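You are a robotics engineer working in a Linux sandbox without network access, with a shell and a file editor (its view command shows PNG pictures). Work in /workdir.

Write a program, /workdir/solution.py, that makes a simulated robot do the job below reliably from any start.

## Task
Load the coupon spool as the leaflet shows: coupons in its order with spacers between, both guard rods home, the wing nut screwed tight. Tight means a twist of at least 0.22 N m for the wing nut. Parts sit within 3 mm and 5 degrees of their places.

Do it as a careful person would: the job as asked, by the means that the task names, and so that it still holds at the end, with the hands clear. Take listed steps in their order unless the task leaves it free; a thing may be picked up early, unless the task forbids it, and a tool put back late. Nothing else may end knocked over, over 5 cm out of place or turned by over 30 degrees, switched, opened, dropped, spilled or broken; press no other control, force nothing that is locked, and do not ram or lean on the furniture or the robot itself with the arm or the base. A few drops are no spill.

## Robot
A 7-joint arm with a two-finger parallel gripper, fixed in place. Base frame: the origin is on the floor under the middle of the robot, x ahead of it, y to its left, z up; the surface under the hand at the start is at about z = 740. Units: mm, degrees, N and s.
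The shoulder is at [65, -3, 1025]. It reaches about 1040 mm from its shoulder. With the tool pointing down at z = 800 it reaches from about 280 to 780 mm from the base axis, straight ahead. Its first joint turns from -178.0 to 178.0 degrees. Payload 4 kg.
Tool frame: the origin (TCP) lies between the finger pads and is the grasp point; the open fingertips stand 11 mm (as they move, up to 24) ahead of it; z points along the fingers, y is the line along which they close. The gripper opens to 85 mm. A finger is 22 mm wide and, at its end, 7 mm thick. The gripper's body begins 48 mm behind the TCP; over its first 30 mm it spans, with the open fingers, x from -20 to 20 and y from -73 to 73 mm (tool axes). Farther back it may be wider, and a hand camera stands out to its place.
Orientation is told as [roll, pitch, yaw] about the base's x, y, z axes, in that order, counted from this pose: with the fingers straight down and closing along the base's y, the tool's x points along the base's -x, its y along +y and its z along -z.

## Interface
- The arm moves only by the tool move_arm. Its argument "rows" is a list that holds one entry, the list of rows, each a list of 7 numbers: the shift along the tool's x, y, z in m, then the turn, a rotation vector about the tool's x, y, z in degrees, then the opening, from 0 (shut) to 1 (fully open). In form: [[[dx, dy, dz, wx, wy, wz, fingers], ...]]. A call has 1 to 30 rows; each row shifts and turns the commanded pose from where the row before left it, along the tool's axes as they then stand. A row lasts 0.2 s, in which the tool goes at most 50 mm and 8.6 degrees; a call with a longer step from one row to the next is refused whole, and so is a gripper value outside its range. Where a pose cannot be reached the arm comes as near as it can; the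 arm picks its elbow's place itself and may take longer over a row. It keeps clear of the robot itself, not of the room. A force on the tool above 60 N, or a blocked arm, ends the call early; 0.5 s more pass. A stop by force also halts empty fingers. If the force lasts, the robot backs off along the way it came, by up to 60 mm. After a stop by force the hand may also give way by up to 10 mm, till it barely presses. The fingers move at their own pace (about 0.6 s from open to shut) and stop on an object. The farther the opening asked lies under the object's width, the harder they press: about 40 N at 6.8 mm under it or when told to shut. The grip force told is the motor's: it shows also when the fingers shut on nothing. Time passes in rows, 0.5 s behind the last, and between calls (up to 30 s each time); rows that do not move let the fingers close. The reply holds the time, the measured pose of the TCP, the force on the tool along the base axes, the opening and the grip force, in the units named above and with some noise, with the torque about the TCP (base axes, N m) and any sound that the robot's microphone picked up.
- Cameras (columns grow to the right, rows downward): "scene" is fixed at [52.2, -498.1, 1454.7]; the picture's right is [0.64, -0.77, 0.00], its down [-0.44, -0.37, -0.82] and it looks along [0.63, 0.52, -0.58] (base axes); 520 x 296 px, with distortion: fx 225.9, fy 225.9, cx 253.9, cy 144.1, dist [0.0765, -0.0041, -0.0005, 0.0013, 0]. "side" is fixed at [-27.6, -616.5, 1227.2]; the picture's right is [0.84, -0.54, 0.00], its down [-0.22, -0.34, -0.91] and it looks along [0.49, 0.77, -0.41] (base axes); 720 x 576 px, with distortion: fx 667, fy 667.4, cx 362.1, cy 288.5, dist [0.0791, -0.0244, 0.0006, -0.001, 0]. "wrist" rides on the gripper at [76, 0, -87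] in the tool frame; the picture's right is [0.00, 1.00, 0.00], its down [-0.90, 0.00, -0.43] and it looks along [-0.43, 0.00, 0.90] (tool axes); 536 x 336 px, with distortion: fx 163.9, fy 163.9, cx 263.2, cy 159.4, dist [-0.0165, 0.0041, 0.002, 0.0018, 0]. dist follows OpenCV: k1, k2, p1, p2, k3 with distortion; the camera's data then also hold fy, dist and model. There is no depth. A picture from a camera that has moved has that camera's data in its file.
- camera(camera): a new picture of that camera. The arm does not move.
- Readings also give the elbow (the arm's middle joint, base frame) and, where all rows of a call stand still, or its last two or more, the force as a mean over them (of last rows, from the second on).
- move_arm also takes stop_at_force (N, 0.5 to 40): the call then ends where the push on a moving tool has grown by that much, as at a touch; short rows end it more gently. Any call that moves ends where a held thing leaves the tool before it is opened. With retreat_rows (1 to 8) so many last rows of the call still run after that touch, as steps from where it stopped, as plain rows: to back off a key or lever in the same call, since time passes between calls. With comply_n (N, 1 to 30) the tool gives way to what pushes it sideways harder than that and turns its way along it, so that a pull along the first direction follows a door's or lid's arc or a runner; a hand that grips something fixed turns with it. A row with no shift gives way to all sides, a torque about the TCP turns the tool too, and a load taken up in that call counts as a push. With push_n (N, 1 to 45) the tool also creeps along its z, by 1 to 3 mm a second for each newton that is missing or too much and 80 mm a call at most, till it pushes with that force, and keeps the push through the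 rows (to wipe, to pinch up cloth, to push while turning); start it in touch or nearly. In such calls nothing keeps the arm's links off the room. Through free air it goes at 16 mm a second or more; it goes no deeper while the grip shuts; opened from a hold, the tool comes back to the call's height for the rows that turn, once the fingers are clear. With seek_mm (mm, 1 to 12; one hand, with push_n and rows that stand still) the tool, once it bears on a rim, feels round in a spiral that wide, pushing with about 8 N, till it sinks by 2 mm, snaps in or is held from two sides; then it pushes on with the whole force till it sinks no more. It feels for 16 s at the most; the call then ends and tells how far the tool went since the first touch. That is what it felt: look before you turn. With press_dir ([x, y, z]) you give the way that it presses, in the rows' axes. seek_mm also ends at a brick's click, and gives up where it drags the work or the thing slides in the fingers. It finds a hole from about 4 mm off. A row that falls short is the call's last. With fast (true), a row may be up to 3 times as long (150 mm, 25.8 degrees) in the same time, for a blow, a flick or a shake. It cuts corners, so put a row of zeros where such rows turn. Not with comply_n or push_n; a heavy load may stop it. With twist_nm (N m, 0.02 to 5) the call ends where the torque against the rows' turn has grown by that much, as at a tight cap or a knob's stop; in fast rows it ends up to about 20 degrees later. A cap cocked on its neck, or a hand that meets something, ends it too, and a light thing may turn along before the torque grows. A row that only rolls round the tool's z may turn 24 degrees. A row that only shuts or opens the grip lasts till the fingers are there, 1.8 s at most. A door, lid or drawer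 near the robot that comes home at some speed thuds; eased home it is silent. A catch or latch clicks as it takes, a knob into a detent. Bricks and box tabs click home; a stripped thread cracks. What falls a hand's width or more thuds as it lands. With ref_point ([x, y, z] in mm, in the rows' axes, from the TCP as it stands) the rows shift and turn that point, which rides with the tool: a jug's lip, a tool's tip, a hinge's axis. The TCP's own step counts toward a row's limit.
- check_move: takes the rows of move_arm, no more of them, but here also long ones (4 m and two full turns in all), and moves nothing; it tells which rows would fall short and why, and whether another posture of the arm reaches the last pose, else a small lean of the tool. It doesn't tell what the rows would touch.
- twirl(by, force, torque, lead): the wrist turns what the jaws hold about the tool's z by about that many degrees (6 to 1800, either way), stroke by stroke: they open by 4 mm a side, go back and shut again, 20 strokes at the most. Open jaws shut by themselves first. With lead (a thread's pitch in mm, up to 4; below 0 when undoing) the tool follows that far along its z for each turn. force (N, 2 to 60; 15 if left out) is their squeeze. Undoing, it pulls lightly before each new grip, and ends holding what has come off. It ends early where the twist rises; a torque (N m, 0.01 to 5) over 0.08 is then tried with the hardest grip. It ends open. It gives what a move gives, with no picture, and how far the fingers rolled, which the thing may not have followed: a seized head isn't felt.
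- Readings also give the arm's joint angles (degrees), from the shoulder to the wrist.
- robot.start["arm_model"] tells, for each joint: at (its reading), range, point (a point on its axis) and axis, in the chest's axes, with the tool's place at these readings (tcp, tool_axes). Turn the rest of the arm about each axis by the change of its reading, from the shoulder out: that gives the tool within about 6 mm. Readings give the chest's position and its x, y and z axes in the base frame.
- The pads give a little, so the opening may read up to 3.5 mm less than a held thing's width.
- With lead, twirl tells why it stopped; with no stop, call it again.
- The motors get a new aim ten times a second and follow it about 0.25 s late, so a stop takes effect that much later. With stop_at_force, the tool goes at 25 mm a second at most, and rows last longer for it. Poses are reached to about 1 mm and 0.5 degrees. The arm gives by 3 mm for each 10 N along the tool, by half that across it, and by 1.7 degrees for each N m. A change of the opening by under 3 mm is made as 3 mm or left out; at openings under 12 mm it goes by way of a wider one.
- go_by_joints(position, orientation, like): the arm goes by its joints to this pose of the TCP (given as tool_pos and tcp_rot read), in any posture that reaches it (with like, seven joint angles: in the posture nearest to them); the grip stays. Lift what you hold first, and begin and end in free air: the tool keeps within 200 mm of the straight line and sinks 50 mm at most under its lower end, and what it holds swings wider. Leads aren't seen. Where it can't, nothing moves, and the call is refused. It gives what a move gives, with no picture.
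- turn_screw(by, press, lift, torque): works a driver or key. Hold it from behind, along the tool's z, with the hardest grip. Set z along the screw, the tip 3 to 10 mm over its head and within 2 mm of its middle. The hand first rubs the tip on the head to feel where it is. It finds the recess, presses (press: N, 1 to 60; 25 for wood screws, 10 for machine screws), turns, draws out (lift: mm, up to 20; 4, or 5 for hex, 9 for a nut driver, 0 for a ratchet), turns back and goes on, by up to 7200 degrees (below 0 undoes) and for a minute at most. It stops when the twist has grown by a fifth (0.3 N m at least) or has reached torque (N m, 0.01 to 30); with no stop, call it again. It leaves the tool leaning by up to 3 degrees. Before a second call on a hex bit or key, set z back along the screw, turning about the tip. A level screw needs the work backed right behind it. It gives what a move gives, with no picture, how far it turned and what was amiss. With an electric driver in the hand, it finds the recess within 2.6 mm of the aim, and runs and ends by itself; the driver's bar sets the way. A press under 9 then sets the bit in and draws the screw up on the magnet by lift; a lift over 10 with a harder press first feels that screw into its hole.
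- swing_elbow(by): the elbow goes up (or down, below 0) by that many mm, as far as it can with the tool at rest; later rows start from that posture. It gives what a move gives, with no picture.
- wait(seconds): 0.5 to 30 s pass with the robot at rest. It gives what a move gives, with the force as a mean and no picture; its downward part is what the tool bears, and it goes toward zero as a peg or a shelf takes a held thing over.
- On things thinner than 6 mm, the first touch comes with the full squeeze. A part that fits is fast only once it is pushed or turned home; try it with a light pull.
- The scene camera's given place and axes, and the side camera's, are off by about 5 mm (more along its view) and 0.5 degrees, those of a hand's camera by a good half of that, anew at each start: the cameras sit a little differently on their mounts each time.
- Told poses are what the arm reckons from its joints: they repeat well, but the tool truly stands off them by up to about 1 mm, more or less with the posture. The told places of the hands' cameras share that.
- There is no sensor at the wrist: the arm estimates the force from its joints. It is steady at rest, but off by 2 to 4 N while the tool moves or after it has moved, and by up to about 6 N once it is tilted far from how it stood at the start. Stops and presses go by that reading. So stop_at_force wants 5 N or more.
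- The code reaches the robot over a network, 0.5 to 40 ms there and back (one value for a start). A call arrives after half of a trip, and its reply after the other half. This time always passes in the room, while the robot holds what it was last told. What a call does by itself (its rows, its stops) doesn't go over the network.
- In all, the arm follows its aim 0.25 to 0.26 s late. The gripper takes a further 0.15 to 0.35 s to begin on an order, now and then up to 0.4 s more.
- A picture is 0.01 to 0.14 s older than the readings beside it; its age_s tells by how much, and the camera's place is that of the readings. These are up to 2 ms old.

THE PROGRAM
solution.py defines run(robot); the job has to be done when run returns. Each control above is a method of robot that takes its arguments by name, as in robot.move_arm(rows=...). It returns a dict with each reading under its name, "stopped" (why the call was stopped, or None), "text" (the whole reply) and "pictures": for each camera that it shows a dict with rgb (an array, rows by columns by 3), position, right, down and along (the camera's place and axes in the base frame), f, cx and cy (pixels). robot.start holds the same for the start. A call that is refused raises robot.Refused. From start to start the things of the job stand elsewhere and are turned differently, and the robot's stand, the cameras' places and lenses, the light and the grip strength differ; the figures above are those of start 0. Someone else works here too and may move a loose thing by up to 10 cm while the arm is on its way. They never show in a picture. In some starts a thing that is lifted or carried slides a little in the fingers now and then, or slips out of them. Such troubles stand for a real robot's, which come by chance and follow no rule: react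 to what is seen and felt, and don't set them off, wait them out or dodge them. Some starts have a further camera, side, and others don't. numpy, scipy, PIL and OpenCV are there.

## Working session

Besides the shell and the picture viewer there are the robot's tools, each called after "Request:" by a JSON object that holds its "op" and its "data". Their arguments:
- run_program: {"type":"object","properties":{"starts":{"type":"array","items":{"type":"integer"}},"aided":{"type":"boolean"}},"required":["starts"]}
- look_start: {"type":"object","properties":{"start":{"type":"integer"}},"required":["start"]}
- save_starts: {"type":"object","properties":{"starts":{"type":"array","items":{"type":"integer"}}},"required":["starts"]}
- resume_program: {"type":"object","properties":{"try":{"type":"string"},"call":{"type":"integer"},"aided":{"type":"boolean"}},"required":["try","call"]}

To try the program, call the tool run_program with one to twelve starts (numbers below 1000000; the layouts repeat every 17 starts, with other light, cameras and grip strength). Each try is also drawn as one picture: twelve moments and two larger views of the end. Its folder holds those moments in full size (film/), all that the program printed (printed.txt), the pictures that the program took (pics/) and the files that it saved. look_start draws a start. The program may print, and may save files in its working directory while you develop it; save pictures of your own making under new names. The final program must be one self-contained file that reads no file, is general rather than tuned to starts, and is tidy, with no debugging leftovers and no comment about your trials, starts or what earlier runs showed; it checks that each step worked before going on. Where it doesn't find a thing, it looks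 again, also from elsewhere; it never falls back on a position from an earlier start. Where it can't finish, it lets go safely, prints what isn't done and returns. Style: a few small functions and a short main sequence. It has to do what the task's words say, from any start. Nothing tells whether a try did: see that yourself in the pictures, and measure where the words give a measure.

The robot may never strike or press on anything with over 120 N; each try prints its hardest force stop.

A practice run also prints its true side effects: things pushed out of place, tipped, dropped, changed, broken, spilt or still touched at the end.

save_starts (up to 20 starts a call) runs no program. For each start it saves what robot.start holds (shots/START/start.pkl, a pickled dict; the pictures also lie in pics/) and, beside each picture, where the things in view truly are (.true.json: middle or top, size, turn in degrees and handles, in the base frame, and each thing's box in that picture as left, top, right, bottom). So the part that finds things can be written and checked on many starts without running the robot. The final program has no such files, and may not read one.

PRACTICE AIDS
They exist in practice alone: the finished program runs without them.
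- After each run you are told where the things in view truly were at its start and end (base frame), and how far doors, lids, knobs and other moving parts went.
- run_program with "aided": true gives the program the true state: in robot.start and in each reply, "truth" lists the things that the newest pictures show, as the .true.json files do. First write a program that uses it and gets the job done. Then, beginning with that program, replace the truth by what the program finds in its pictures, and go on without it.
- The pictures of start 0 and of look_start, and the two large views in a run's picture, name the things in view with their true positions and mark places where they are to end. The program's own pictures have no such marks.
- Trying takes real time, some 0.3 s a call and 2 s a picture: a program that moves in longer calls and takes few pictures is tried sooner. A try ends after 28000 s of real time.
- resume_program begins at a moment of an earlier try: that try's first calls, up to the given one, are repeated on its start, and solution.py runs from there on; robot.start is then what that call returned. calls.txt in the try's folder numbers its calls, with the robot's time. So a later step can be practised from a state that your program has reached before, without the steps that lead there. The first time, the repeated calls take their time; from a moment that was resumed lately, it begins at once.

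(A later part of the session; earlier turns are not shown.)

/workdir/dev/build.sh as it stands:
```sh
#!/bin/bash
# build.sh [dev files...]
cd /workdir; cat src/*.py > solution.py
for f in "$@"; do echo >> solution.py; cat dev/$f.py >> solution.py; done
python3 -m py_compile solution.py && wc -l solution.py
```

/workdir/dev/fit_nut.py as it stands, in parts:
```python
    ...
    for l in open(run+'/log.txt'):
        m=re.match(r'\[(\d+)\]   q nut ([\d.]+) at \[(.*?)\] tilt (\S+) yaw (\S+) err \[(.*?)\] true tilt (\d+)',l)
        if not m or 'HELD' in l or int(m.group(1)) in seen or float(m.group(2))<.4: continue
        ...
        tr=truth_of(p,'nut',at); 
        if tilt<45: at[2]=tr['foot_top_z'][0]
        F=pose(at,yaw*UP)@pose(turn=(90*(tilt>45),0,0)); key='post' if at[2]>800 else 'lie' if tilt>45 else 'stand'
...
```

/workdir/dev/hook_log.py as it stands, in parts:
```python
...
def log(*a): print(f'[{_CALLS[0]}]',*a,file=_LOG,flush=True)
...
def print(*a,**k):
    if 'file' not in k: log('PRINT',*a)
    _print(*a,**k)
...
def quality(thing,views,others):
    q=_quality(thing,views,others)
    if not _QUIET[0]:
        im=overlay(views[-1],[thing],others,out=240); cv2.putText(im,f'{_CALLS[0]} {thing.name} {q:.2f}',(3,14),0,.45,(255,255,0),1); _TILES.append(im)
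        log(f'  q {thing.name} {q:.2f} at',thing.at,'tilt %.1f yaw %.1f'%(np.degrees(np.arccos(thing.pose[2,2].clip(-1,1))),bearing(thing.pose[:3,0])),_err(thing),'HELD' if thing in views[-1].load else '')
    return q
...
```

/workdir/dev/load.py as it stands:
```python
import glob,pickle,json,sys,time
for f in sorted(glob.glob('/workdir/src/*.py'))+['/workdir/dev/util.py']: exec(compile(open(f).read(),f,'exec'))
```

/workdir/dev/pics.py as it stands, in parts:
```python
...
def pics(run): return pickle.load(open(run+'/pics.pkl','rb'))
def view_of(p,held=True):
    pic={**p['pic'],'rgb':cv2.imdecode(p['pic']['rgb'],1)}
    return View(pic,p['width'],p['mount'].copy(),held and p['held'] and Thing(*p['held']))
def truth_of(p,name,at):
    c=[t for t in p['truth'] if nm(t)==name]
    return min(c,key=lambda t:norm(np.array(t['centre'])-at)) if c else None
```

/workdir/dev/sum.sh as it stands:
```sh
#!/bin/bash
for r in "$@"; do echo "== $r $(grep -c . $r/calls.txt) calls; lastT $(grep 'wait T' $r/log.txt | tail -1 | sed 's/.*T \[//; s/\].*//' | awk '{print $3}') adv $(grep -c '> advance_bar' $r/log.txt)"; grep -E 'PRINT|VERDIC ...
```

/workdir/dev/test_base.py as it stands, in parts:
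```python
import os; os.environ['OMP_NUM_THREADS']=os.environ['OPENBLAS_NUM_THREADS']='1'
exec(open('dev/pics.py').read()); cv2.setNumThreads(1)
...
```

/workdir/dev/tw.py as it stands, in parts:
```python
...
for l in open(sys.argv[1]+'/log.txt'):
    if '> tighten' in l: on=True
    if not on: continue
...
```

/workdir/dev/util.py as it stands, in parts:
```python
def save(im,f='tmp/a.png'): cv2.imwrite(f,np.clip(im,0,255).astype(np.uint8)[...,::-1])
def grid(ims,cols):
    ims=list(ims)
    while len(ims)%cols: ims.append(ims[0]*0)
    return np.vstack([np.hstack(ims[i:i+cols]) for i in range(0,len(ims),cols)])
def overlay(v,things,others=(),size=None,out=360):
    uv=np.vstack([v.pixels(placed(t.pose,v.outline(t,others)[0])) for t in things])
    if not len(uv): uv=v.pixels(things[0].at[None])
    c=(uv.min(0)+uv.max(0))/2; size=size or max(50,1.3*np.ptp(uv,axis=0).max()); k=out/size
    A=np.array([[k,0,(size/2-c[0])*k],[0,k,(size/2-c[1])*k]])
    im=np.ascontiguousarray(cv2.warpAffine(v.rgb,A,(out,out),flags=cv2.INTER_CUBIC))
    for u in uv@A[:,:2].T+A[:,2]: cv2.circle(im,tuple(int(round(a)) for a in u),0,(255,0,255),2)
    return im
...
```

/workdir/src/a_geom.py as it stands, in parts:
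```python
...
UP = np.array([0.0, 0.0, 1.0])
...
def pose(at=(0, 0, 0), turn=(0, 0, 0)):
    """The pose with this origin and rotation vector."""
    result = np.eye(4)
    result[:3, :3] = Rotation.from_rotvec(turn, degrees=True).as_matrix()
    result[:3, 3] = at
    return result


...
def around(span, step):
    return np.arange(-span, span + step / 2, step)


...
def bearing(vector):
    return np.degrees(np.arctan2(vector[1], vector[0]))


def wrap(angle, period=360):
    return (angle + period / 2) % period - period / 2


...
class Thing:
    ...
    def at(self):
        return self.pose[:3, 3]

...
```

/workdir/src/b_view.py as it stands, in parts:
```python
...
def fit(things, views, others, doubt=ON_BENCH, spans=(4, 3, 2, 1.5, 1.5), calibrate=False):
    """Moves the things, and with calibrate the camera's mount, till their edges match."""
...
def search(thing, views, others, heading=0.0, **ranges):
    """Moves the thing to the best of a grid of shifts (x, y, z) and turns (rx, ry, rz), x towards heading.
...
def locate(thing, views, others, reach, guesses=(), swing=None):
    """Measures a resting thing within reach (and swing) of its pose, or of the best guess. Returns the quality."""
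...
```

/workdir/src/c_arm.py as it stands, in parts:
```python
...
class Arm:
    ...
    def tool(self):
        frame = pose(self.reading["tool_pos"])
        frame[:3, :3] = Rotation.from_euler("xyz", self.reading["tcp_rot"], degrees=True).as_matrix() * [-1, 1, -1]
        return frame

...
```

```bash
cd /workdir; dev/sum.sh runs/028_*; python3 dev/stat.py runs/028_* | cut -c1-700
```

```text
== runs/028_start51 422 calls; lastT  adv 0
[288]   TEXT ['heard: thud, thud']
[288] PRINT Trouble with the rod: the part slipped out of the fingers
[315] PRINT Trouble with the rod: there is no way to grip the rod
[342] PRINT Trouble with the rod: there is no way to grip the rod
[368] PRINT Trouble with the rod: there is no way to grip the rod
[394] PRINT Trouble with the rod: there is no way to grip the rod
[420] PRINT Trouble with the rod: there is no way to grip the rod
[420] PRINT Not done: rod, nut, tightening; the rod could not be done.
[422] VERDICT cop773 spa783 sca792 spa802 bra811 spa821 coa830 spa840 alu849 spa859 bar871y1 rod819/0.3 base [475.0, 111.0, 817.0] -95.0
== runs/028_start52 660 calls; lastT 1.05 adv 2
[610] PRINT Trouble with the nut: the part slipped out of the fingers
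[658] PRINT The spool is loaded and its nut is tight.
[660] VERDICT cop773 spa783 sca792 spa801 bra811 spa820 coa830 spa839 alu849 spa858 bar870y0 nut887 rod819/0.4 rod819/0.4 base [467.0, 370.0, 817.0] 50.0
== runs/028_start53 690 calls; lastT 0.63 adv 1
[151]   TEXT ['heard: thud']
[151] PRINT Trouble with the coated: the part slipped out of the fingers
[314] PRINT Trouble with the rod: the part slipped out of the fingers
[644] PRINT Trouble with the nut: the nut is not seen on the post
[688] PRINT The spool is loaded and its nut is tight.
[690] VERDICT cop773 spa783 sca792 spa801 bra811 spa820 coa830 spa839 alu849 spa858 bar870y0 nut887 rod819/0.5 rod830/6.4t10 base [633.0, 19.0, 817.0] 166.0
== runs/028_start54 852 calls; lastT 0.86 adv 1
[77] PRINT Trouble with the scaled: the part slipped out of the fingers
[113]   TEXT ['heard: thud']
[113] PRINT Trouble with the scaled: the part slipped out of the fingers
[327] PRINT Trouble with the rod: the part slipped out of the fingers
[378] PRINT Trouble with the nut: the part slipped out of the fingers
[442] PRINT Trouble with the nut: the part slipped out of the fingers
[490] PRINT Trouble with the nut: the part slipped out of the fingers
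[513] MISSING
[850] PRINT The spool is loaded and its nut is tight.
[852] VERDICT cop773 spa783 sca792 spa801 bra811 spa820 coa830 spa839 alu849 spa858 bar870y0 nut887 rod819/0.9 rod819/0.9 base [406.0, 429.0, 817.0] -148.0
== runs/028_start55 632 calls; lastT 0.97 adv 2
[630] PRINT The spool is loaded and its nut is tight.
[632] VERDICT cop773 spa783 sca792 spa802 bra811 spa820 coa830 spa839 alu849 spa858 bar870y0 nut887 rod819/0.7 rod819/0.3 base [562.0, 392.0, 817.0] -128.0
== runs/028_start56 627 calls; lastT 0.77 adv 1
[75] PRINT Trouble with the scaled: the part slipped out of the fingers
[625] PRINT The spool is loaded and its nut is tight.
[627] VERDICT cop773 spa783 sca792 spa801 bra811 spa820 coa830 spa839 alu849 spa858 bar870y0 nut887 rod819/1.2 rod819/0.2 base [503.0, 430.0, 817.0] -58.0
== runs/028_start57 727 calls; lastT 0.35 adv 1
[30] MISSING
[608] PRINT Trouble with the nut: the nut is not seen on the post
[631] PRINT Trouble with the nut: the nut is not seen on the post
[654] PRINT Trouble with the nut: the nut is not seen on the post
[678] PRINT Trouble with the nut: the nut is not seen on the post
[702] PRINT Trouble with the nut: the nut is not seen on the post
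[725] PRINT Trouble with the nut: the nut is not seen on the post
[725] PRINT Not done: tightening; the nut could not be done.
[727] VERDICT cop773 spa783 sca792 spa802 bra811 spa821 coa830 spa839 alu849 spa858 bar870y1 nut887 rod820/0.9 rod820/0.8 base [452.0, 173.0, 817.0] -173.0
== runs/028_start58 711 calls; lastT 0.76 adv 1
[310] PRINT Trouble with the nut: the nut is not seen on the post
[569] PRINT Trouble with the nut: the nut is not seen on the post
[593] PRINT Trouble with the nut: the nut is not seen on the post
[615] PRINT Trouble with the nut: the nut is not seen on the post
[638] PRINT Trouble with the nut: the nut is not seen on the post
[709] PRINT The spool is loaded and its nut is tight.
[711] VERDICT cop773 spa783 sca792 spa802 bra811 spa820 coa830 spa839 alu849 spa858 bar870y0 nut887 rod819/0.7 rod819/0.4 base [404.0, 550.0, 817.0] 51.0
028_start51 cop b0.6l0.4d0.2 | spa b0.5l0.6d0.4 | sca b0.4l0.4d0.2 | spa b0.4l0.5d0.6 | bra b0.5l0.4d0.3 | spa b0.5l0.1d0.4 | coa b0.6l0.9d0.4 | spa b0.5l0.5d0.6 | alu b0.5l0.5d0.4 | spa b0.5l0.1d0.6 | bar b1.1l0.4d0.8 | rod b1.0l0.3d1.0 | rod SUR | rod c0.31 c0.29 SUR | rod c0.33 c0.25 SUR | rod c0.30 c0.30 SUR | rod c0.32 c0.22 SUR | rod c0.38 c0.25
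028_start52 cop b1.5l0.7d0.8 | spa b1.3l0.4d1.0 | sca b1.5l0.3d1.3 | spa b1.3l0.2d1.2 | bra b1.3l0.6d0.9 | spa b1.3l0.3d1.2 | coa b1.5l0.7d0.8 | spa b1.5l0.9d0.9 | alu b1.4l0.8d0.9 | spa b1.5l0.9d1.1 | bar b1.5l1.1d0.4 | rod b0.0l0.9d0.9 | rod b0.6l0.5d0.8 | nut b1.2l0.3d1.4 c0.55
028_start53 cop b0.6l0.5d0.8 | spa b0.8l0.7d0.8 | sca b0.8l0.9d0.7 | spa b0.6l0.8d0.7 | bra b0.7l0.2d0.5 | spa b0.6l0.4d0.3 | coa SUR | coa c0.51 b1.0l0.5d0.9 | spa b0.4l0.4d0.7 | alu b0.6l0.8d0.5 | spa b0.4l0.7d0.3 | bar b1.2l1.3d0.9 | rod b1.3l0.5d1.8 | rod b1.3l0.9d1.2 SUR | rod | nut b0.4l1.0d0.8
028_start54 cop b1.9l1.9d0.5 | spa b1.5l1.4d0.2 | sca SUR | sca c0.47 c0.52 SUR | sca c0.47 c0.52 b1.9l1.1d0.8 | spa b2.0l1.7d1.1 | bra b2.0l1.6d0.3 | spa b1.9l1.5d0.5 | coa b2.0l1.7d0.2 | spa b1.9l1.2d1.1 | alu h0.48 b2.0l2.2d0.9 | spa b1.9l1.3d0.6 | bar b1.9l1.1d0.7 | rod b1.5l1.5d0.3 SUR | rod | rod b1.5l1.2d0.3 | nut SUR | nut c0.30 c0.25 REA REA SUR | nut c0.33 c0.24 REA REA SUR | nut c0.29 c0.21 b2.0l1.2d1.2
028_start55 cop b0.2l1.1d0.9 | spa b0.2l0.4d0.6 | sca b0.1l1.0d0.9 | spa b0.3l0.4d0.6 | bra b0.1l0.2d0.1 | spa b0.4l0.4d0.1 | coa b0.2l0.7d0.5 | spa b0.3l0.6d0.3 | alu b0.5l0.4d0.2 | spa b0.3l0.2d0.3 | bar b0.1l1.0d0.9 | rod b0.6l0.9d1.1 | rod b1.2l0.5d1.1 | nut b0.4l0.7d0.6
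028_start56 cop b0.2l0.2d0.3 | spa b0.1l0.2d0.2 | sca SUR | sca c0.40 c0.44 b0.2l0.7d0.9 | spa b0.2l1.0d1.0 | bra b0.2l0.7d0.6 | spa b0.2l0.5d0.6 | coa b0.1l0.6d0.7 | spa b0.2l0.7d0.5 | alu b0.1l0.7d0.8 | spa b0.2l0.8d0.7 | bar b0.5l0.6d0.2 | rod b0.1l0.7d0.8 | rod b1.2l0.2d1.2 | nut b0.1l0.5d0.6
028_start57 cop b0.2l0.6d0.8 | spa b0.4l1.0d1.4 | sca b0.2l0.3d0.2 c0.48 | spa b0.4l0.7d0.5 | bra b0.1l0.9d0.8 | spa b0.3l0.5d0.7 | coa b0.1l1.0d1.0 | spa b0.2l0.1d0.3 | alu b0.3l1.3d1.1 | spa b0.2l0.2d0.2 | bar b1.4l1.0d1.9 | rod b0.7l0.8d0.5 | rod b0.6l0.8d1.2 | nut b0.1l0.3d0.2
028_start58 cop b1.0l0.8d0.7 | spa b1.1l0.6d0.6 | sca b0.8l0.7d0.6 | spa b1.2l0.5d0.7 | bra b1.0l1.0d0.3 | spa b1.1l1.5d0.3 | coa b1.0l1.0d1.3 | spa h0.69 b1.1l0.9d0.5 | alu b0.9l1.5d0.7 | spa b0.9l1.5d0.5 | bar b1.1l1.0d1.3 | rod b0.2l0.7d0.7 | rod b0.4l1.2d0.9 | nut b1.1l0.9d0.4 c0.62
```

```bash
cd /workdir && cat dev/show.py dev/show2.py dev/pics.py dev/util.py; for r in 57 58 53; do echo == $r; grep -B3 'nut is not seen' runs/028_start$r/log.txt | grep ' q nut' | cut -c1-150; done; grep MISSING runs/028_start57/log.txt | cut -c1-600;  grep MISSING runs/028_start54/log.txt | cut -c1-600
```

```text
# show.py RUN name[,name] call call ...  : overlays with the state of the NEXT picture (after measuring)
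exec(open('dev/pics.py').read())
P=pics(sys.argv[1]); names=sys.argv[2].split(','); ims=[]
for c in map(int,sys.argv[3:]):
    i=[p['call'] for p in P].index(c); p=P[i]; v=view_of(p); T=[Thing(*t) for t in P[min(i+1,len(P)-1)]['things']]
    S=v.load if names==['held'] else [min([t for t in T if t.name==n],key=lambda t:norm(t.at-v.tool[:3,3])) for n in names]
    im=overlay(v,S,T,out=400); cv2.putText(im,str(c),(3,14),0,.5,(255,255,0),1); ims.append(im)
save(grid(ims,4))
# show2.py run:name:call ... : refit in that picture and overlay (top row plain, bottom with overlay)
exec(open('dev/pics.py').read())
top=[];bot=[]
for a in sys.argv[1:]:
    run,n,c=a.split(':'); P=pics('runs/'+run); p=[p for p in P if p['call']==int(c)][0]; v=view_of(p); T=[Thing(*t) for t in p['things']]
    if n=='held': t=v.load[0]; T=[]; q=quality(t,[v],[])
    else: t=min([t for t in T if t.name==n],key=lambda t:norm(t.at-v.tool[:3,3])); q=locate(t,[v],T,5)
    im=overlay(v,[t],T,out=400); cv2.putText(im,f'{a} {q:.2f}',(3,14),0,.5,(255,255,0),1); bot.append(im)
    _c=cv2.circle; cv2.circle=lambda *a:0; top.append(overlay(v,[t],T,out=400)); cv2.circle=_c
save(grid(top+bot,len(top)))
exec(open('/workdir/dev/load.py').read())
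def nm(t): return t['name'].split()[0] if t['name'].endswith('coupon') else t['name'].split()[-1]
def mid(name):
    pts=np.vstack([s.points for s in KINDS[name].solids]); return (pts.min(0)+pts.max(0))/2
def pics(run): return pickle.load(open(run+'/pics.pkl','rb'))
def view_of(p,held=True):
    pic={**p['pic'],'rgb':cv2.imdecode(p['pic']['rgb'],1)}
    return View(pic,p['width'],p['mount'].copy(),held and p['held'] and Thing(*p['held']))
def truth_of(p,name,at):
    c=[t for t in p['truth'] if nm(t)==name]
    return min(c,key=lambda t:norm(np.array(t['centre'])-at)) if c else None
def save(im,f='tmp/a.png'): cv2.imwrite(f,np.clip(im,0,255).astype(np.uint8)[...,::-1])
def grid(ims,cols):
    ims=list(ims)
    while len(ims)%cols: ims.append(ims[0]*0)
    return np.vstack([np.hstack(ims[i:i+cols]) for i in range(0,len(ims),cols)])
def overlay(v,things,others=(),size=None,out=360):
    uv=np.vstack([v.pixels(placed(t.pose,v.outline(t,others)[0])) for t in things])
    if not len(uv): uv=v.pixels(things[0].at[None])
    c=(uv.min(0)+uv.max(0))/2; size=size or max(50,1.3*np.ptp(uv,axis=0).max()); k=out/size
    A=np.array([[k,0,(size/2-c[0])*k],[0,k,(size/2-c[1])*k]])
    im=np.ascontiguousarray(cv2.warpAffine(v.rgb,A,(out,out),flags=cv2.INTER_CUBIC))
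    for u in uv@A[:,:2].T+A[:,2]: cv2.circle(im,tuple(int(round(a)) for a in u),0,(255,0,255),2)
    return im
np.set_printoptions(precision=2,suppress=True,linewidth=200)
def loadview(run,n,mount,width=85):
    import json
    import glob
    f=[x for x in sorted(glob.glob(f'{run}/pics/*_wrist.json')) if not x.endswith('/000_wrist.json')][n-1]
    d=json.load(open(f));d['rgb']=cv2.imread(f[:-4]+'png')[...,::-1]
    return View(d,width,mount)
== 57
[608]   q nut 0.25 at [451.46 173.1  873.47] tilt 0.0 yaw 2.0 err [-0.54  0.1  -2.23] true tilt 0 yaw -51.0 
[631]   q nut 0.31 at [452.17 172.72 876.46] tilt 0.0 yaw 36.3 err [ 0.17 -0.28  0.76] true tilt 0 yaw -51.0 
[654]   q nut 0.35 at [451.79 172.83 875.88] tilt 0.0 yaw 38.5 err [-0.21 -0.17  0.18] true tilt 0 yaw -51.0 
[678]   q nut 0.25 at [452.35 173.1  876.54] tilt 0.0 yaw 59.3 err [0.35 0.1  0.84] true tilt 0 yaw -51.0 
[702]   q nut 0.33 at [451.92 172.72 875.75] tilt 0.0 yaw 68.6 err [-0.07 -0.29  0.05] true tilt 0 yaw -51.0 
[725]   q nut 0.31 at [452.24 172.94 876.36] tilt 0.0 yaw 67.1 err [ 0.24 -0.06  0.66] true tilt 0 yaw -51.0 
== 58
[310]   q nut 0.37 at [404.3  549.67 881.82] tilt 0.0 yaw -144.5 err [-0.69 -0.33 -1.88] true tilt 0 yaw -44.0 
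[569]   q nut 0.30 at [404.64 549.24 876.07] tilt 0.0 yaw 44.1 err [-0.36 -0.76  0.37] true tilt 0 yaw 30.0 
[593]   q nut 0.34 at [404.59 548.79 876.75] tilt 0.0 yaw -64.9 err [-0.41 -1.21  1.05] true tilt 0 yaw 30.0 
[615]   q nut 0.40 at [404.77 549.03 876.49] tilt 0.0 yaw -76.3 err [-0.23 -0.97  0.79] true tilt 0 yaw 30.0 
[638]   q nut 0.35 at [404.79 548.93 874.75] tilt 0.0 yaw -51.0 err [-0.21 -1.07 -0.95] true tilt 0 yaw 30.0 
== 53
[644]   q nut 0.36 at [633.19  20.13 874.48] tilt 0.0 yaw 132.5 err [ 0.19  1.13 -1.22] true tilt 0 yaw -63.0 
[30] found base[452, 174, 740] board[511, 383, 740] holder[468, -166, 740] copper[470, 339, 762] spacer[319, -101, 740] spacer[422, -59, 740] brass[426, 424, 762] spacer[375, -87, 740] coated[554, 341, 762] spacer[271, -118, 740] aluminium[510, 426, 762] spacer[302, -50, 740] bar[399, 20, 740] nut[558, -4, 740] scaled[594, 428, 762] rod[481, -141, 874] rod[459, -197, 874] MISSING
[513] found base[409, 428, 740] holder[626, 269, 740] leaflet[483, 571, 740] nut[440, 244, 740] MISSING
```

```bash
cd /workdir && cat > dev/show3.py <<'EOF'
# show3.py run:name:call ... : overlay at the TRUE pose (top row plain, bottom with overlay)
exec(open('dev/pics.py').read())
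top=[];bot=[]
for a in sys.argv[1:]:
    run,n,c=a.split(':'); P=pics('runs/'+run); p=[p for p in P if p['call']==int(c)][0]; v=view_of(p); T=[Thing(*t) for t in p['things']]
    t=min([t for t in T if t.name==n],key=lambda t:norm(t.at-v.tool[:3,3])); tr=truth_of(p,n,t.at)
    t.pose=pose((*t.at[:2],tr['foot_top_z'][0]),tr['yaw']*UP); q=quality(t,[v],T)
    im=overlay(v,[t],T,out=300,size=70); cv2.putText(im,f'{a[4:]} {q:.2f}',(3,14),0,.5,(255,255,0),1); bot.append(im)
    _c=cv2.circle; cv2.circle=lambda *a:0; top.append(overlay(v,[t],T,out=300,size=70)); cv2.circle=_c
save(grid(top+bot,len(top)))
EOF
python3 dev/show3.py 028_start57:nut:608 028_start57:nut:631 028_start58:nut:569 028_start58:nut:593 028_start53:nut:644
```

```text
(no output)
```

View /workdir/tmp/a.png

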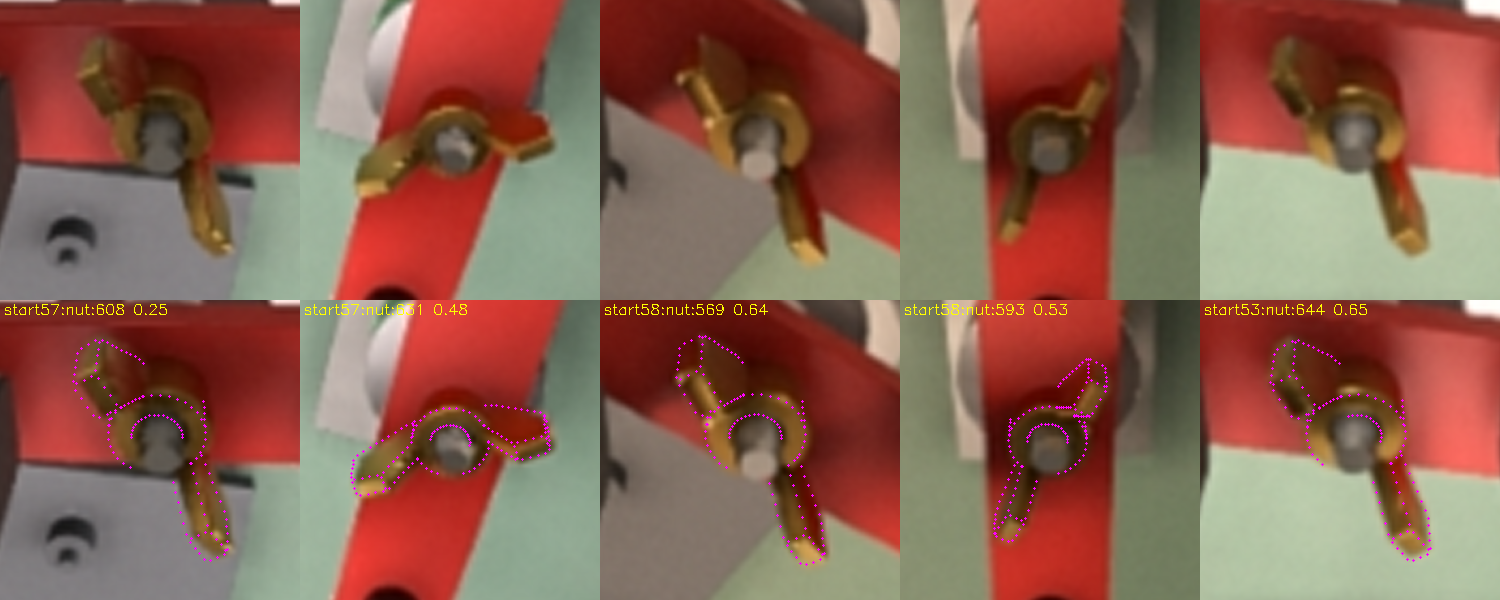

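```bash
cd /workdir && cat > dev/test_nut.py <<'EOF'
import os; os.environ['OMP_NUM_THREADS']=os.environ['OPENBLAS_NUM_THREADS']='1'
exec(open('dev/pics.py').read())
import glob,re
from multiprocessing import Pool
cv2.setNumThreads(1)
def one(run):
    P=pics(run); out=[]
    L=open(run+'/log.txt').read()
    if '> tighten' not in L: return []
    L=L[L.index('> tighten'):]
    calls={int(c) for c in re.findall(r'\[(\d+)\]   q nut',L)}
    for p in P:
        if p['call'] not in calls: continue
        v=view_of(p); T=[Thing(*t) for t in p['things']]
        base=[t for t in T if t.name=='base'][0]; old=base.pose; locate(base,[v],T,4,swing=20)
        for t in T:
            if t is not base and norm((t.at-old[:3,3])[:2])<70 and t.at[2]>760: t.pose=base.pose@inv(old)@t.pose
        nut=[t for t in T if t.name=='nut'][0]; tr=truth_of(p,'nut',nut.at); z=tr['foot_top_z'][0]
        res=[]
        for dz in (-1.5,1.5):
            nut.pose=pose((*base.at[:2],z+dz),37*UP)
            locate(nut,[v],T,1,[nut.pose@pose(turn=t*UP) for t in range(0,180,6)])
            fit([nut],[v],T,np.array([DXY,DXY,2,.01,.01,5]),(2,1.5,1.5)) if MODE==0 else None
            if MODE==1:
                nut.pose[:2,3]=base.at[:2]; search(nut,[v],T,x=around(.5,.5),y=around(.5,.5),z=around(2,.5)); fit([nut],[v],T,np.array([DXY,DXY,1,.01,.01,5]),(2,1.5,1.5))
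            out.append((quality(nut,[v],T),wrap(bearing(nut.pose[:3,0])-tr['yaw'],180),nut.at[2]-z,int(run[-2:]),p['call']))
    return out
for MODE,DXY in ((0,1),(1,.5)):
    with Pool(2) as pool: R=np.array(sum(pool.map(one,sorted(glob.glob('runs/028_*'))),[]))
    print(MODE,DXY,len(R),'q',np.percentile(R[:,0],[0,2,10,50]),'yaw',np.percentile(abs(R[:,1]),[50,90,98,100]),'z',np.percentile(R[:,2],[0,5,50,95,100]))
    print(R[np.argsort(R[:,0])[:4]])
EOF
dev/build.sh >/dev/null; time python3 dev/test_nut.py
```

```text
0 1 274 q [0.49 0.57 0.64 0.75] yaw [0.46 1.2  1.75 2.5 ] z [-2.09 -1.35  0.15  1.68  2.43]
[[  0.49   1.4    2.24  58.   466.  ]
 [  0.54   1.52  -1.32  58.   482.  ]
 [  0.55  -0.57   0.4   55.   556.  ]
 [  0.56  -0.17   1.11  58.   663.  ]]
1 0.5 274 q [0.49 0.59 0.64 0.75] yaw [0.44 1.14 1.71 2.4 ] z [-3.76 -1.35 -0.3   0.58  1.8 ]
[[  0.49   1.67  -3.41  58.   482.  ]
 [  0.52   1.63  -3.11  58.   466.  ]
 [  0.56   1.45  -0.08  58.   466.  ]
 [  0.58   1.19  -3.76  58.   450.  ]]
real	1m50.193s
user	3m12.199s
sys	0m3.502s
```

```bash
cd /workdir && grep -E '^\[(60[4-9]|61[0-2])\]' runs/028_start52/log.txt | cut -c1-260; echo; for r in 51:288 53:151 53:314 54:77 54:113 54:327 54:378 54:442 54:490 56:75; do s=${r%:*}; c=${r#*:}; echo "== $r"; grep -E "^\[($((c-1))|$c)\]     mv" runs/028_start$s/log.txt | sed 's/ j \[[^]]*\]//' | cut -c1-230; grep '< plan_grip' runs/028_start$s/log.txt | awk -F'[][]' -v c=$c '$2<c{l=$0} END{print l}'; done
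```

```text
[604]     mv 3  [466.6, 369.9, 902.7] [0.1, 0.0, 166.8] F [0.3, -1.5, 1.4] T 0.47 w 44.1 43.9 j [45, 39, 5, 77, -3, 64, -53] t 808.3 
[605]     wait T [-0.27, 0.11, 0.43] F [-0.1, -1.9, 1.9]
[606]   q base 0.89 at [466.7  370.22 739.97] tilt 0.0 yaw -125.7 err [-0.29  0.22  6.72] true tilt 0 yaw 54.0 
[606]   q bar 0.77 at [466.44 369.56 865.44] tilt 0.0 yaw -126.8 err [-0.55 -0.44  0.45] true tilt 0 yaw -127.0 
[607]     mv 3  [467.0, 369.9, 902.8] [0.2, 0.0, 150.5] F [-0.7, -3.2, 2.3] T -0.01 w 41.6 43.8 j [47, 40, 9, 76, -6, 65, -67] t 811.3 
[608]     wait T [-0.06, 0.14, -0.03] F [-0.3, -3.6, 2.0]
[609]   q base 0.89 at [466.61 370.49 739.97] tilt 0.0 yaw -125.8 err [-0.38  0.49  6.72] true tilt 0 yaw 54.0 
[609]   q bar 0.72 at [466.35 369.64 865.44] tilt 0.0 yaw -126.8 err [-0.65 -0.36  0.45] true tilt 0 yaw -127.0 
[610]     mv 3  [467.0, 370.9, 903.2] [-0.2, -0.1, 135.1] F [-1.2, 0.6, 2.1] T -0.3 w 26.5 13.8 j [49, 40, 13, 77, -9, 64, -80] t 813.7 STOP stopped in row 3: the held thing left the tool; the commanded pose is now the measured one
[610] PRINT Trouble with the nut: the part slipped out of the fingers
[611]     mv 1  [467.1, 371.4, 903.4] [-0.1, -0.1, 135.0] F [-1.0, -0.2, -0.2] T 0.04 w 30.0 0.0 j [49, 40, 13, 77, -9, 65, -80] t 814.8 
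[611] > survey 1
[612]     mv 21  [70.7, 305.7, 1059.8] [0.1, 19.9, -91.9] F [-0.2, -0.4, 0.4] T 0.01 w 85.3 0.1 j [75, -14, -9, 119, -4, 55, 6] t 819.6 

== 51:288
[287]     mv 5  [490.3, -181.6, 945.4] [-0.1, 0.1, 156.2] F [0.9, -2.8, -0.9] T -0.06 w 15.6 22.8 t 421.9 
[288]     mv 18  [505.4, 86.7, 1081.7] [0.5, 0.4, -172.3] F [0.7, -3.3, 0.6] T -0.2 w 7.6 0.2 t 424.7 STOP stopped in row 12: the held thing left the tool; the commanded pose is now the measured one
[279] < plan_grip Grip(width=16, middle=9, depth=7, way=345, lean=0)
== 53:151
[150]     mv 5  [647.8, 282.5, 822.7] [-0.1, -0.2, -149.3] F [-1.0, -0.6, -1.3] T -0.12 w 49.5 22.7 t 225.9 
[151]     mv 12  [633.5, 69.5, 947.5] [0.0, -0.4, -179.3] F [-0.6, -0.8, 0.3] T -0.05 w 40.2 0.1 t 228.4 STOP stopped in row 11: the held thing left the tool; the commanded pose is now the measured one
[142] < plan_grip Grip(width=48, middle=2.5, depth=8, way=300, lean=0)
== 53:314
[313]     mv 2  [573.8, 34.7, 1038.2] [0.3, 9.6, -179.1] F [-0.8, -0.6, 0.5] T -0.05 w 15.6 19.9 t 479.7 
[314]     mv 28 {'stop_at_force': 8} [573.7, 35.0, 928.9] [0.3, 9.6, -179.1] F [0.5, -1.1, 0.1] T 0.05 w 7.4 0.1 t 485.3 STOP stopped in row 23: the held thing left the tool; the commanded pose is now the measured one
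[299] < plan_grip Grip(width=16, middle=9, depth=7, way=345, lean=8)
== 54:77
[76]     mv 5  [138.2, 629.4, 822.9] [0.1, 0.0, -90.5] F [-1.0, 1.3, -0.2] T -0.01 w 47.9 32.9 t 123.4 
[77]     mv 17  [140.0, 628.7, 945.0] [0.1, 0.4, -90.5] F [0.6, 1.0, -0.4] T 0.0 w 40.9 0.3 t 124.7 STOP stopped in row 4: the held thing left the tool; the commanded pose is now the measured one
[68] < plan_grip Grip(width=48, middle=2.5, depth=8, way=0, lean=0)
== 54:113
[112]     mv 5  [143.6, 683.5, 807.5] [0.1, 0.0, -119.2] F [0.1, 0.9, 0.0] T -0.03 w 49.5 28.4 t 182.2 
[113]     mv 19  [350.5, 515.0, 948.1] [-0.3, 0.0, -129.4] F [0.2, 2.5, -1.9] T 0.09 w 39.9 0.1 t 185.0 STOP stopped in row 12: the held thing left the tool; the commanded pose is now the measured one
[104] < plan_grip Grip(width=48, middle=2.5, depth=8, way=330, lean=0)
== 54:327
[326]     mv 2  [448.6, 468.9, 1036.6] [0.2, 2.2, -135.8] F [-1.6, 1.5, 0.3] T -0.03 w 15.5 33.8 t 477.8 
[327]     mv 28 {'stop_at_force': 8} [449.5, 468.7, 923.1] [0.3, 2.1, -135.8] F [1.0, -0.7, 2.2] T 0.12 w 0.0 0.1 t 483.4 STOP stopped in row 23: the held thing left the tool; the commanded pose is now the measured one
[312] < plan_grip Grip(width=16, middle=9, depth=7, way=315, lean=0)
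== 54:378
[377]     mv 1  [493.3, 359.3, 766.4] [0.2, 0.1, -156.7] F [0.1, -0.9, 1.2] T 0.09 w 17.5 22.0 t 565.4 
[378]     mv 5  [493.4, 359.5, 812.5] [0.2, 0.1, -156.7] F [-2.0, 0.0, -0.9] T 0.09 w 9.9 0.1 t 567.1 STOP stopped in row 5: the held thing left the tool; the commanded pose is now the measured one
[370] < plan_grip Grip(width=18, middle=6, depth=3, way=270, lean=0)
== 54:442
[441]     mv 1  [441.2, 179.7, 766.0] [0.1, -24.2, -152.4] F [-2.0, -1.6, 1.4] T 0.07 w 43.9 32.8 t 688.1 
[442]     mv 5  [441.4, 179.7, 811.2] [0.1, -23.9, -152.4] F [0.3, -0.2, 1.0] T 0.03 w 33.3 0.3 t 689.3 STOP stopped in row 5: the held thing left the tool; the commanded pose is now the measured one
[434] < plan_grip Grip(width=44, middle=17.5, depth=8, way=180, lean=-24)
== 54:490
[489]     mv 2  [439.6, 240.2, 814.3] [-0.4, 59.8, -60.5] F [-0.2, -0.3, -4.6] T 0.02 w 43.9 33.1 t 773.6 
[490]     mv 11 {'stop_at_force': 7} [440.2, 239.9, 784.0] [-0.4, 60.0, -60.5] F [0.5, -1.3, -2.7] T 0.04 w 32.7 0.1 t 775.3 STOP stopped in row 7: the held thing left the tool; the commanded pose is now the measured one
[479] < plan_grip Grip(width=44, middle=17.5, depth=8, way=180, lean=-24)
== 56:75
[74]     mv 1  [240.1, 628.9, 778.1] [0.1, -0.1, -106.8] F [0.4, 0.1, 1.2] T -0.19 w 49.6 21.3 t 119.6 
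[75]     mv 5  [240.4, 629.0, 822.6] [0.1, -0.1, -106.8] F [0.7, 1.2, -1.1] T -0.16 w 40.3 0.0 t 121.0 STOP stopped in row 5: the held thing left the tool; the commanded pose is now the measured one
[67] < plan_grip Grip(width=48, middle=2.5, depth=8, way=345, lean=0)
```

```bash
cd /workdir && grep -E 'found' runs/028_start51/log.txt | tail -2 | cut -c1-300; python3 - <<'EOF'
exec(open('dev/pics.py').read())
P=pics('runs/028_start51'); p=[p for p in P if p['call']>300 and p['call']<316]
print([q['call'] for q in p])
print([t for t in p[-1]['truth'] if 'rod' in t['name']])
P2=pics('runs/028_start53'); q=[x for x in P2 if 314<x['call']<345]; print([x['call'] for x in q])
ims=[view_of(x).rgb for x in (p[-3],p[-1],q[-1],q[-2])]
save(cv2.resize(grid(ims,2),None,fx=1.4,fy=1.4,interpolation=cv2.INTER_CUBIC))
EOF
grep -E '^\[3(3[3-9]|4[0-2])\]' runs/028_start53/log.txt | grep -v ' mv ' | cut -c1-250
```

```text
[389] found base[476, 111, 740] board[479, 342, 740] holder[494, -149, 740] leaflet[692, 13, 740] nut[427, -26, 740] rod[548, 183, 748]L 
[416] found base[476, 111, 740] board[479, 344, 740] holder[494, -149, 740] leaflet[692, 14, 740] nut[427, -26, 740] rod[547, 183, 748]L 
[303, 305, 307, 309, 311, 313, 315]
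[{'name': 'guard rod', 'centre': [470.0, 51.0, 819.0], 'size': [16.0, 16.0, 148.0], 'yaw': 96.0, 'tilt': 1, 'foot_top_z': [745.0, 893.0]}, {'name': 'guard rod', 'centre': [535.0, 127.0, 746.0], 'size': [16.0, 16.0, 148.0], 'yaw': 164.0, 'tilt': 88, 'foot_top_z': [733.0, 759.0]}]
[318, 320, 322, 325, 328, 331, 333, 335, 337, 339, 341, 343]
[337] found base[635, 20, 740] board[613, 334, 740] holder[710, -226, 740] leaflet[811, 73, 740] nut[647, -106, 740] rod[558, 278, 756]L 
[337] > fit_part rod True
[337] > confirm rod
[339]   q base 0.87 at [633.61  19.31 740.  ] tilt 0.0 yaw -14.3 err [-0.39  0.31  6.75] true tilt 0 yaw 166.0 
[339]   q bar 0.90 at [634.38  19.25 865.5 ] tilt 0.0 yaw -14.6 err [ 0.38  0.25 -0.49] true tilt 0 yaw -15.0 
[339]   q rod 0.91 at [576.08  34.09 875.5 ] tilt 0.4 yaw -14.8 err [-0.33 -0.03 -1.5 ] true tilt 0 yaw 103.0 
[339] < confirm True
[339] > fit_part nut False
[339] > pick nut
[339] > plan_grip nut
[339] < plan_grip Grip(width=18, middle=6, depth=3, way=270, lean=0)
[341]   q nut 0.91 at [ 646.4  -105.92  740.  ] tilt 0.0 yaw 7.8 err [ 0.4   1.08 -0.7 ] true tilt 0 yaw 7.0 
[341]   q base 0.95 at [633.95  20.13 740.  ] tilt 0.0 yaw -14.4 err [-0.05  1.13  6.75] true tilt 0 yaw 166.0 
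[341]   q holder 0.67 at [ 709.09 -225.78  740.  ] tilt 0.0 yaw -90.3 err [ 1.09  1.22 -0.  ] true tilt 0 yaw -90.0 
```

View /workdir/tmp/a.png

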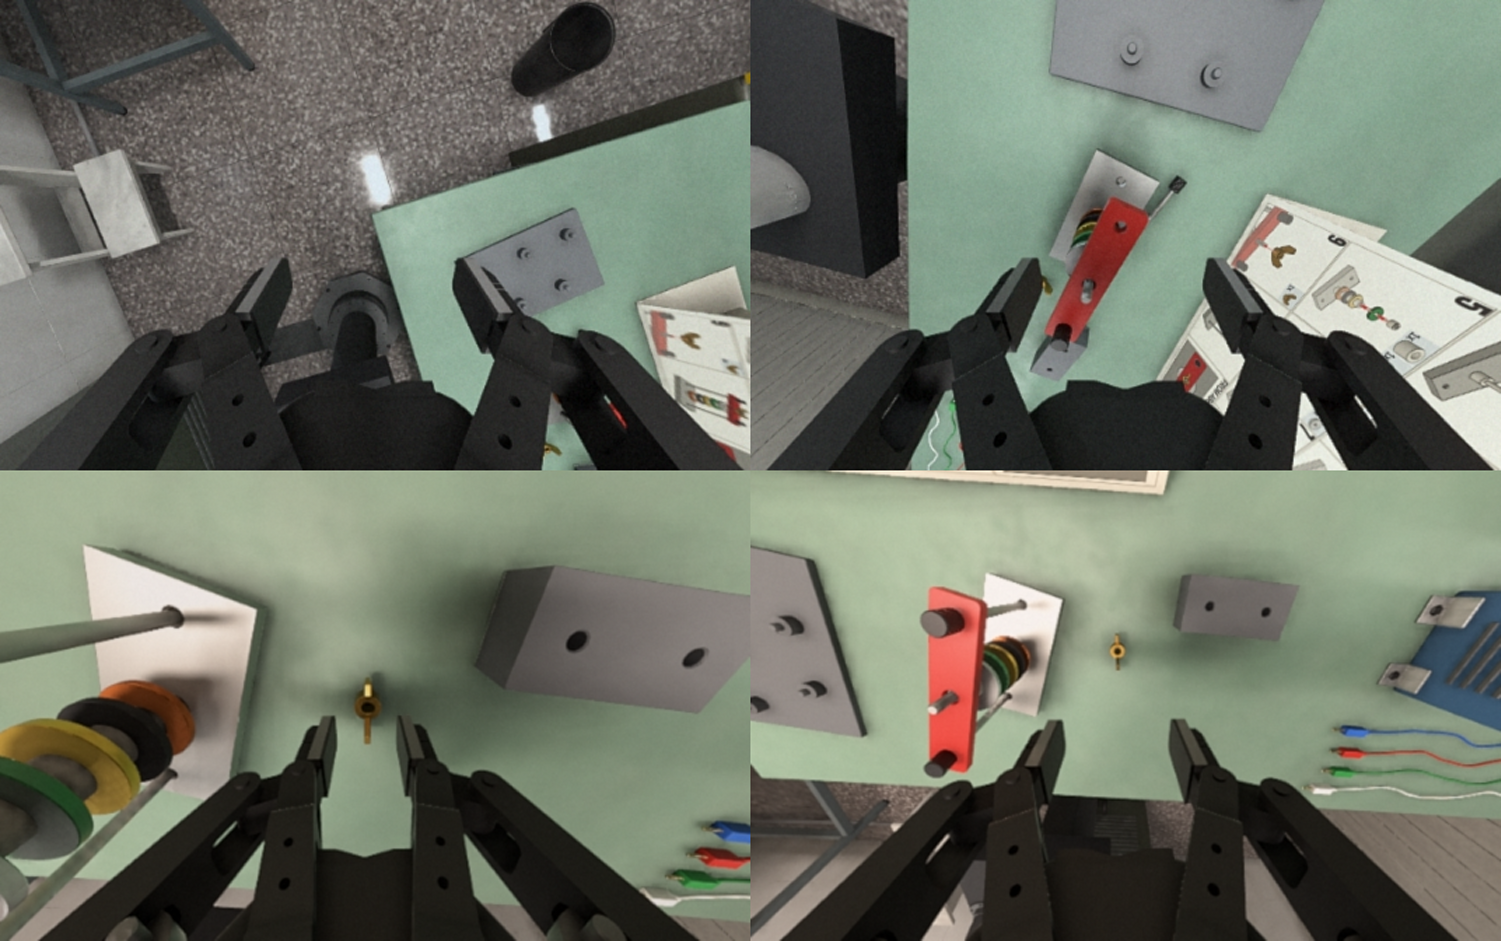

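```bash
cd /workdir && python3 - <<'EOF'
exec(open('dev/pics.py').read())
P=pics('runs/028_start53'); last=None
for p in P:
    if p['call']<335: continue
    s=str([(t['centre'],t['tilt']) for t in p['truth'] if 'rod' in t['name'] and 'holder' not in t['name']]+[t['yaw'] for t in p['truth'] if 'bar' in t['name'] or 'base' in t['name']])
    if s!=last and p['call']>560: print(p['call'],s)
    last=s
EOF
grep -E '^\[(64[0-9]|66[4-9]|67[0-9]|68.)\]' runs/028_start53/log.txt | sed 's/ j \[[^]]*\]//' | cut -c1-170
```

```text
598 [([691.0, 4.0, 820.0], 0), ([576.0, 35.0, 820.0], 0), 166.0, -15.0]
600 [([691.0, 4.0, 820.0], 0), ([576.0, 35.0, 820.0], 0), 166.0, -16.0]
607 [([692.0, 6.0, 820.0], 1), ([581.0, 30.0, 830.0], 10), 166.0, -11.0]
612 [([692.0, 6.0, 820.0], 1), ([581.0, 31.0, 830.0], 10), 166.0, -11.0]
624 [([692.0, 6.0, 820.0], 1), ([581.0, 31.0, 830.0], 10), 166.0, -12.0]
633 [([692.0, 5.0, 820.0], 1), ([581.0, 31.0, 830.0], 10), 166.0, -12.0]
636 [([692.0, 5.0, 820.0], 0), ([581.0, 31.0, 830.0], 10), 166.0, -12.0]
642 [([692.0, 5.0, 819.0], 0), ([581.0, 31.0, 830.0], 10), 166.0, -13.0]
676 [([692.0, 5.0, 819.0], 0), ([581.0, 32.0, 830.0], 10), 166.0, -13.0]
682 [([691.0, 5.0, 819.0], 0), ([581.0, 32.0, 830.0], 10), 166.0, -13.0]
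685 [([691.0, 4.0, 819.0], 0), ([581.0, 32.0, 830.0], 10), 166.0, -13.0]
690 [([691.0, 4.0, 819.0], 0), ([581.0, 32.0, 830.0], 10), 166.0, -14.0]
[640]     mv 3  [633.3, 19.0, 902.3] [0.0, -0.2, 86.7] F [1.1, 0.5, -0.1] T 0.21 w 17.9 25.9 t 889.3 
[641]     wait T [0.0, 0.24, 0.11] F [2.0, 0.3, -0.1]
[642]   q base 0.94 at [633.35  20.3  739.99] tilt 0.0 yaw -14.4 err [0.36 1.31 6.74] true tilt 0 yaw 166.0 
[642]   q bar 0.82 at [632.99  19.91 865.47] tilt 0.0 yaw -12.7 err [-0.01  0.91  0.48] true tilt 0 yaw -13.0 
[642] < stroke False
[643]     mv 1  [633.3, 19.0, 902.2] [0.0, -0.1, 86.0] F [1.5, 0.1, 0.4] T -0.08 w 53.8 0.1 t 891.9 
[644]   q base 0.90 at [633.34  20.15 739.99] tilt 0.0 yaw -14.4 err [0.35 1.16 6.74] true tilt 0 yaw 166.0 
[644]   q bar 0.77 at [633.19  19.59 865.46] tilt 0.0 yaw -12.8 err [0.19 0.59 0.47] true tilt 0 yaw -13.0 
[644]   q nut 0.36 at [633.19  20.13 874.48] tilt 0.0 yaw 132.5 err [ 0.19  1.13 -1.22] true tilt 0 yaw -63.0 
[644] PRINT Trouble with the nut: the nut is not seen on the post
[644] > survey 1
[645]     mv 27  [70.7, 305.2, 1060.7] [-0.1, 20.2, -92.2] F [1.2, -0.8, 1.2] T 0.0 w 85.0 0.2 t 898.2 
[647]     mv 10  [264.8, 226.7, 1060.1] [0.1, 20.3, -131.9] F [1.1, -1.8, 0.2] T 0.03 w 85.0 0.0 t 900.8 
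[648]     mv swing_elbow {'by': 100} [264.7, 226.8, 1060.0] [0.1, 20.3, -131.9] F [1.1, -1.7, 0.2] T 0.03 w 85.0 0.1 t 901.6 
[665]     mv 10  [219.0, 522.4, 1059.8] [0.3, 19.9, -106.9] F [0.6, -0.7, -0.5] T -0.14 w 85.0 0.2 t 923.6 
[666] found base[634, 21, 740] board[612, 334, 740] holder[710, -226, 740] leaflet[811, 73, 740] 
[666] > tighten nut True
[667]     mv 22  [634.0, 20.4, 939.7] [0.2, 0.0, -177.9] F [0.7, -0.2, 1.8] T -0.1 w 85.0 0.2 t 933.1 
[668]   q base 0.91 at [633.39  19.51 740.  ] tilt 0.0 yaw -14.3 err [0.39 0.51 6.75] true tilt 0 yaw 166.0 
[668]   q bar 0.87 at [633.5   19.65 865.48] tilt 0.0 yaw -12.9 err [0.5  0.65 0.49] true tilt 0 yaw -13.0 
[668]   q nut 0.65 at [633.36  19.5  875.31] tilt 0.0 yaw 116.9 err [ 0.36  0.5  -0.39] true tilt 0 yaw -63.0 
[669]     mv 19  [633.4, 20.0, 932.4] [0.0, -0.2, -63.3] F [-0.1, 0.6, 0.9] T -0.12 w 53.8 0.1 t 937.7 
[670]     mv 8 {'stop_at_force': 7} [633.5, 20.4, 902.1] [0.0, -0.2, -63.3] F [0.1, -0.4, -0.3] T -0.05 w 53.8 0.0 t 939.9 
[671]   q base 0.90 at [633.73  19.3  740.  ] tilt 0.0 yaw -14.4 err [0.73 0.3  6.75] true tilt 0 yaw 166.0 
[671]   q bar 0.80 at [633.32  19.95 865.48] tilt 0.0 yaw -12.6 err [0.32 0.95 0.49] true tilt 0 yaw -13.0 
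[671]   q nut 0.68 at [633.73  19.32 874.67] tilt 0.0 yaw 116.8 err [ 0.73  0.32 -1.03] true tilt 0 yaw -63.0 
[672]     mv 2  [633.6, 20.4, 902.4] [0.0, -0.2, -63.3] F [0.1, -0.3, -0.2] T -0.05 w 53.8 0.1 t 941.1 
[673]     mv 1  [633.2, 20.1, 902.4] [-0.1, -0.2, -63.3] F [-0.7, 0.5, 1.2] T -0.04 w 17.6 20.6 t 942.6 
[673] > stroke True
[674]     mv 3  [633.6, 19.2, 902.5] [-0.4, -0.1, -78.3] F [-0.3, -2.7, 2.1] T 0.02 w 17.9 21.8 t 943.7 
[675]     wait T [0.18, 0.34, -0.01] F [-0.2, -2.8, 2.1]
[676]   q base 0.87 at [633.78  19.47 740.  ] tilt 0.0 yaw -14.3 err [0.78 0.47 6.75] true tilt 0 yaw 166.0 
[676]   q bar 0.82 at [633.42  19.76 865.47] tilt 0.0 yaw -13.0 err [0.42 0.76 0.48] true tilt 0 yaw -13.0 
[677]     mv 3  [633.5, 19.3, 902.4] [-0.1, 0.2, -92.7] F [0.5, -1.1, 0.8] T 0.17 w 17.9 20.8 t 946.2 
[678]     wait T [-0.1, 0.31, 0.17] F [0.5, -1.2, 1.6]
[679]   q base 0.88 at [633.56  19.51 740.  ] tilt 0.0 yaw -14.4 err [0.56 0.52 6.75] true tilt 0 yaw 166.0 
[679]   q bar 0.85 at [633.48  19.85 865.47] tilt 0.0 yaw -13.0 err [0.48 0.85 0.48] true tilt 0 yaw -13.0 
[680]     mv 3  [633.4, 19.4, 902.4] [-0.1, 0.2, -107.4] F [0.3, -0.7, 0.7] T 0.34 w 17.9 21.5 t 948.7 
[681]     wait T [0.19, -0.02, 0.21] F [0.6, -0.4, 0.7]
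[682]   q base 0.87 at [633.35  19.52 740.  ] tilt 0.0 yaw -14.3 err [0.35 0.52 6.75] true tilt 0 yaw 166.0 
[682]   q bar 0.85 at [633.22  19.86 865.47] tilt 0.0 yaw -13.2 err [0.22 0.86 0.48] true tilt 0 yaw -13.0 
[683]     mv 3  [633.4, 19.4, 902.3] [-0.1, 0.2, -122.1] F [0.6, -0.8, 0.3] T 0.29 w 17.9 21.8 t 951.1 
[684]     wait T [0.05, 0.26, 0.27] F [0.7, -0.6, 0.3]
[685]   q base 0.87 at [633.6  19.4 740. ] tilt 0.0 yaw -14.4 err [0.6  0.4  6.75] true tilt 0 yaw 166.0 
[685]   q bar 0.82 at [633.39  19.72 865.47] tilt 0.0 yaw -13.5 err [0.39 0.72 0.48] true tilt 0 yaw -13.0 
[686]     mv 3  [633.4, 19.4, 902.3] [-0.1, 0.2, -136.7] F [0.9, -0.7, 0.5] T 0.69 w 18.3 22.1 t 953.6 
[687]     wait T [0.05, 0.06, 0.63] F [0.8, -0.7, 0.5]
[687] < stroke True
[688]     mv 1  [633.4, 19.5, 902.3] [-0.1, 0.2, -138.2] F [1.4, -0.2, -0.5] T 0.01 w 54.2 0.1 t 955.9 
[688] PRINT The spool is loaded and its nut is tight.
[689]     mv 4  [633.9, 19.4, 1005.5] [-0.1, 0.2, -138.2] F [0.1, -0.3, 1.0] T -0.04 w 54.2 0.0 t 957.4 
```

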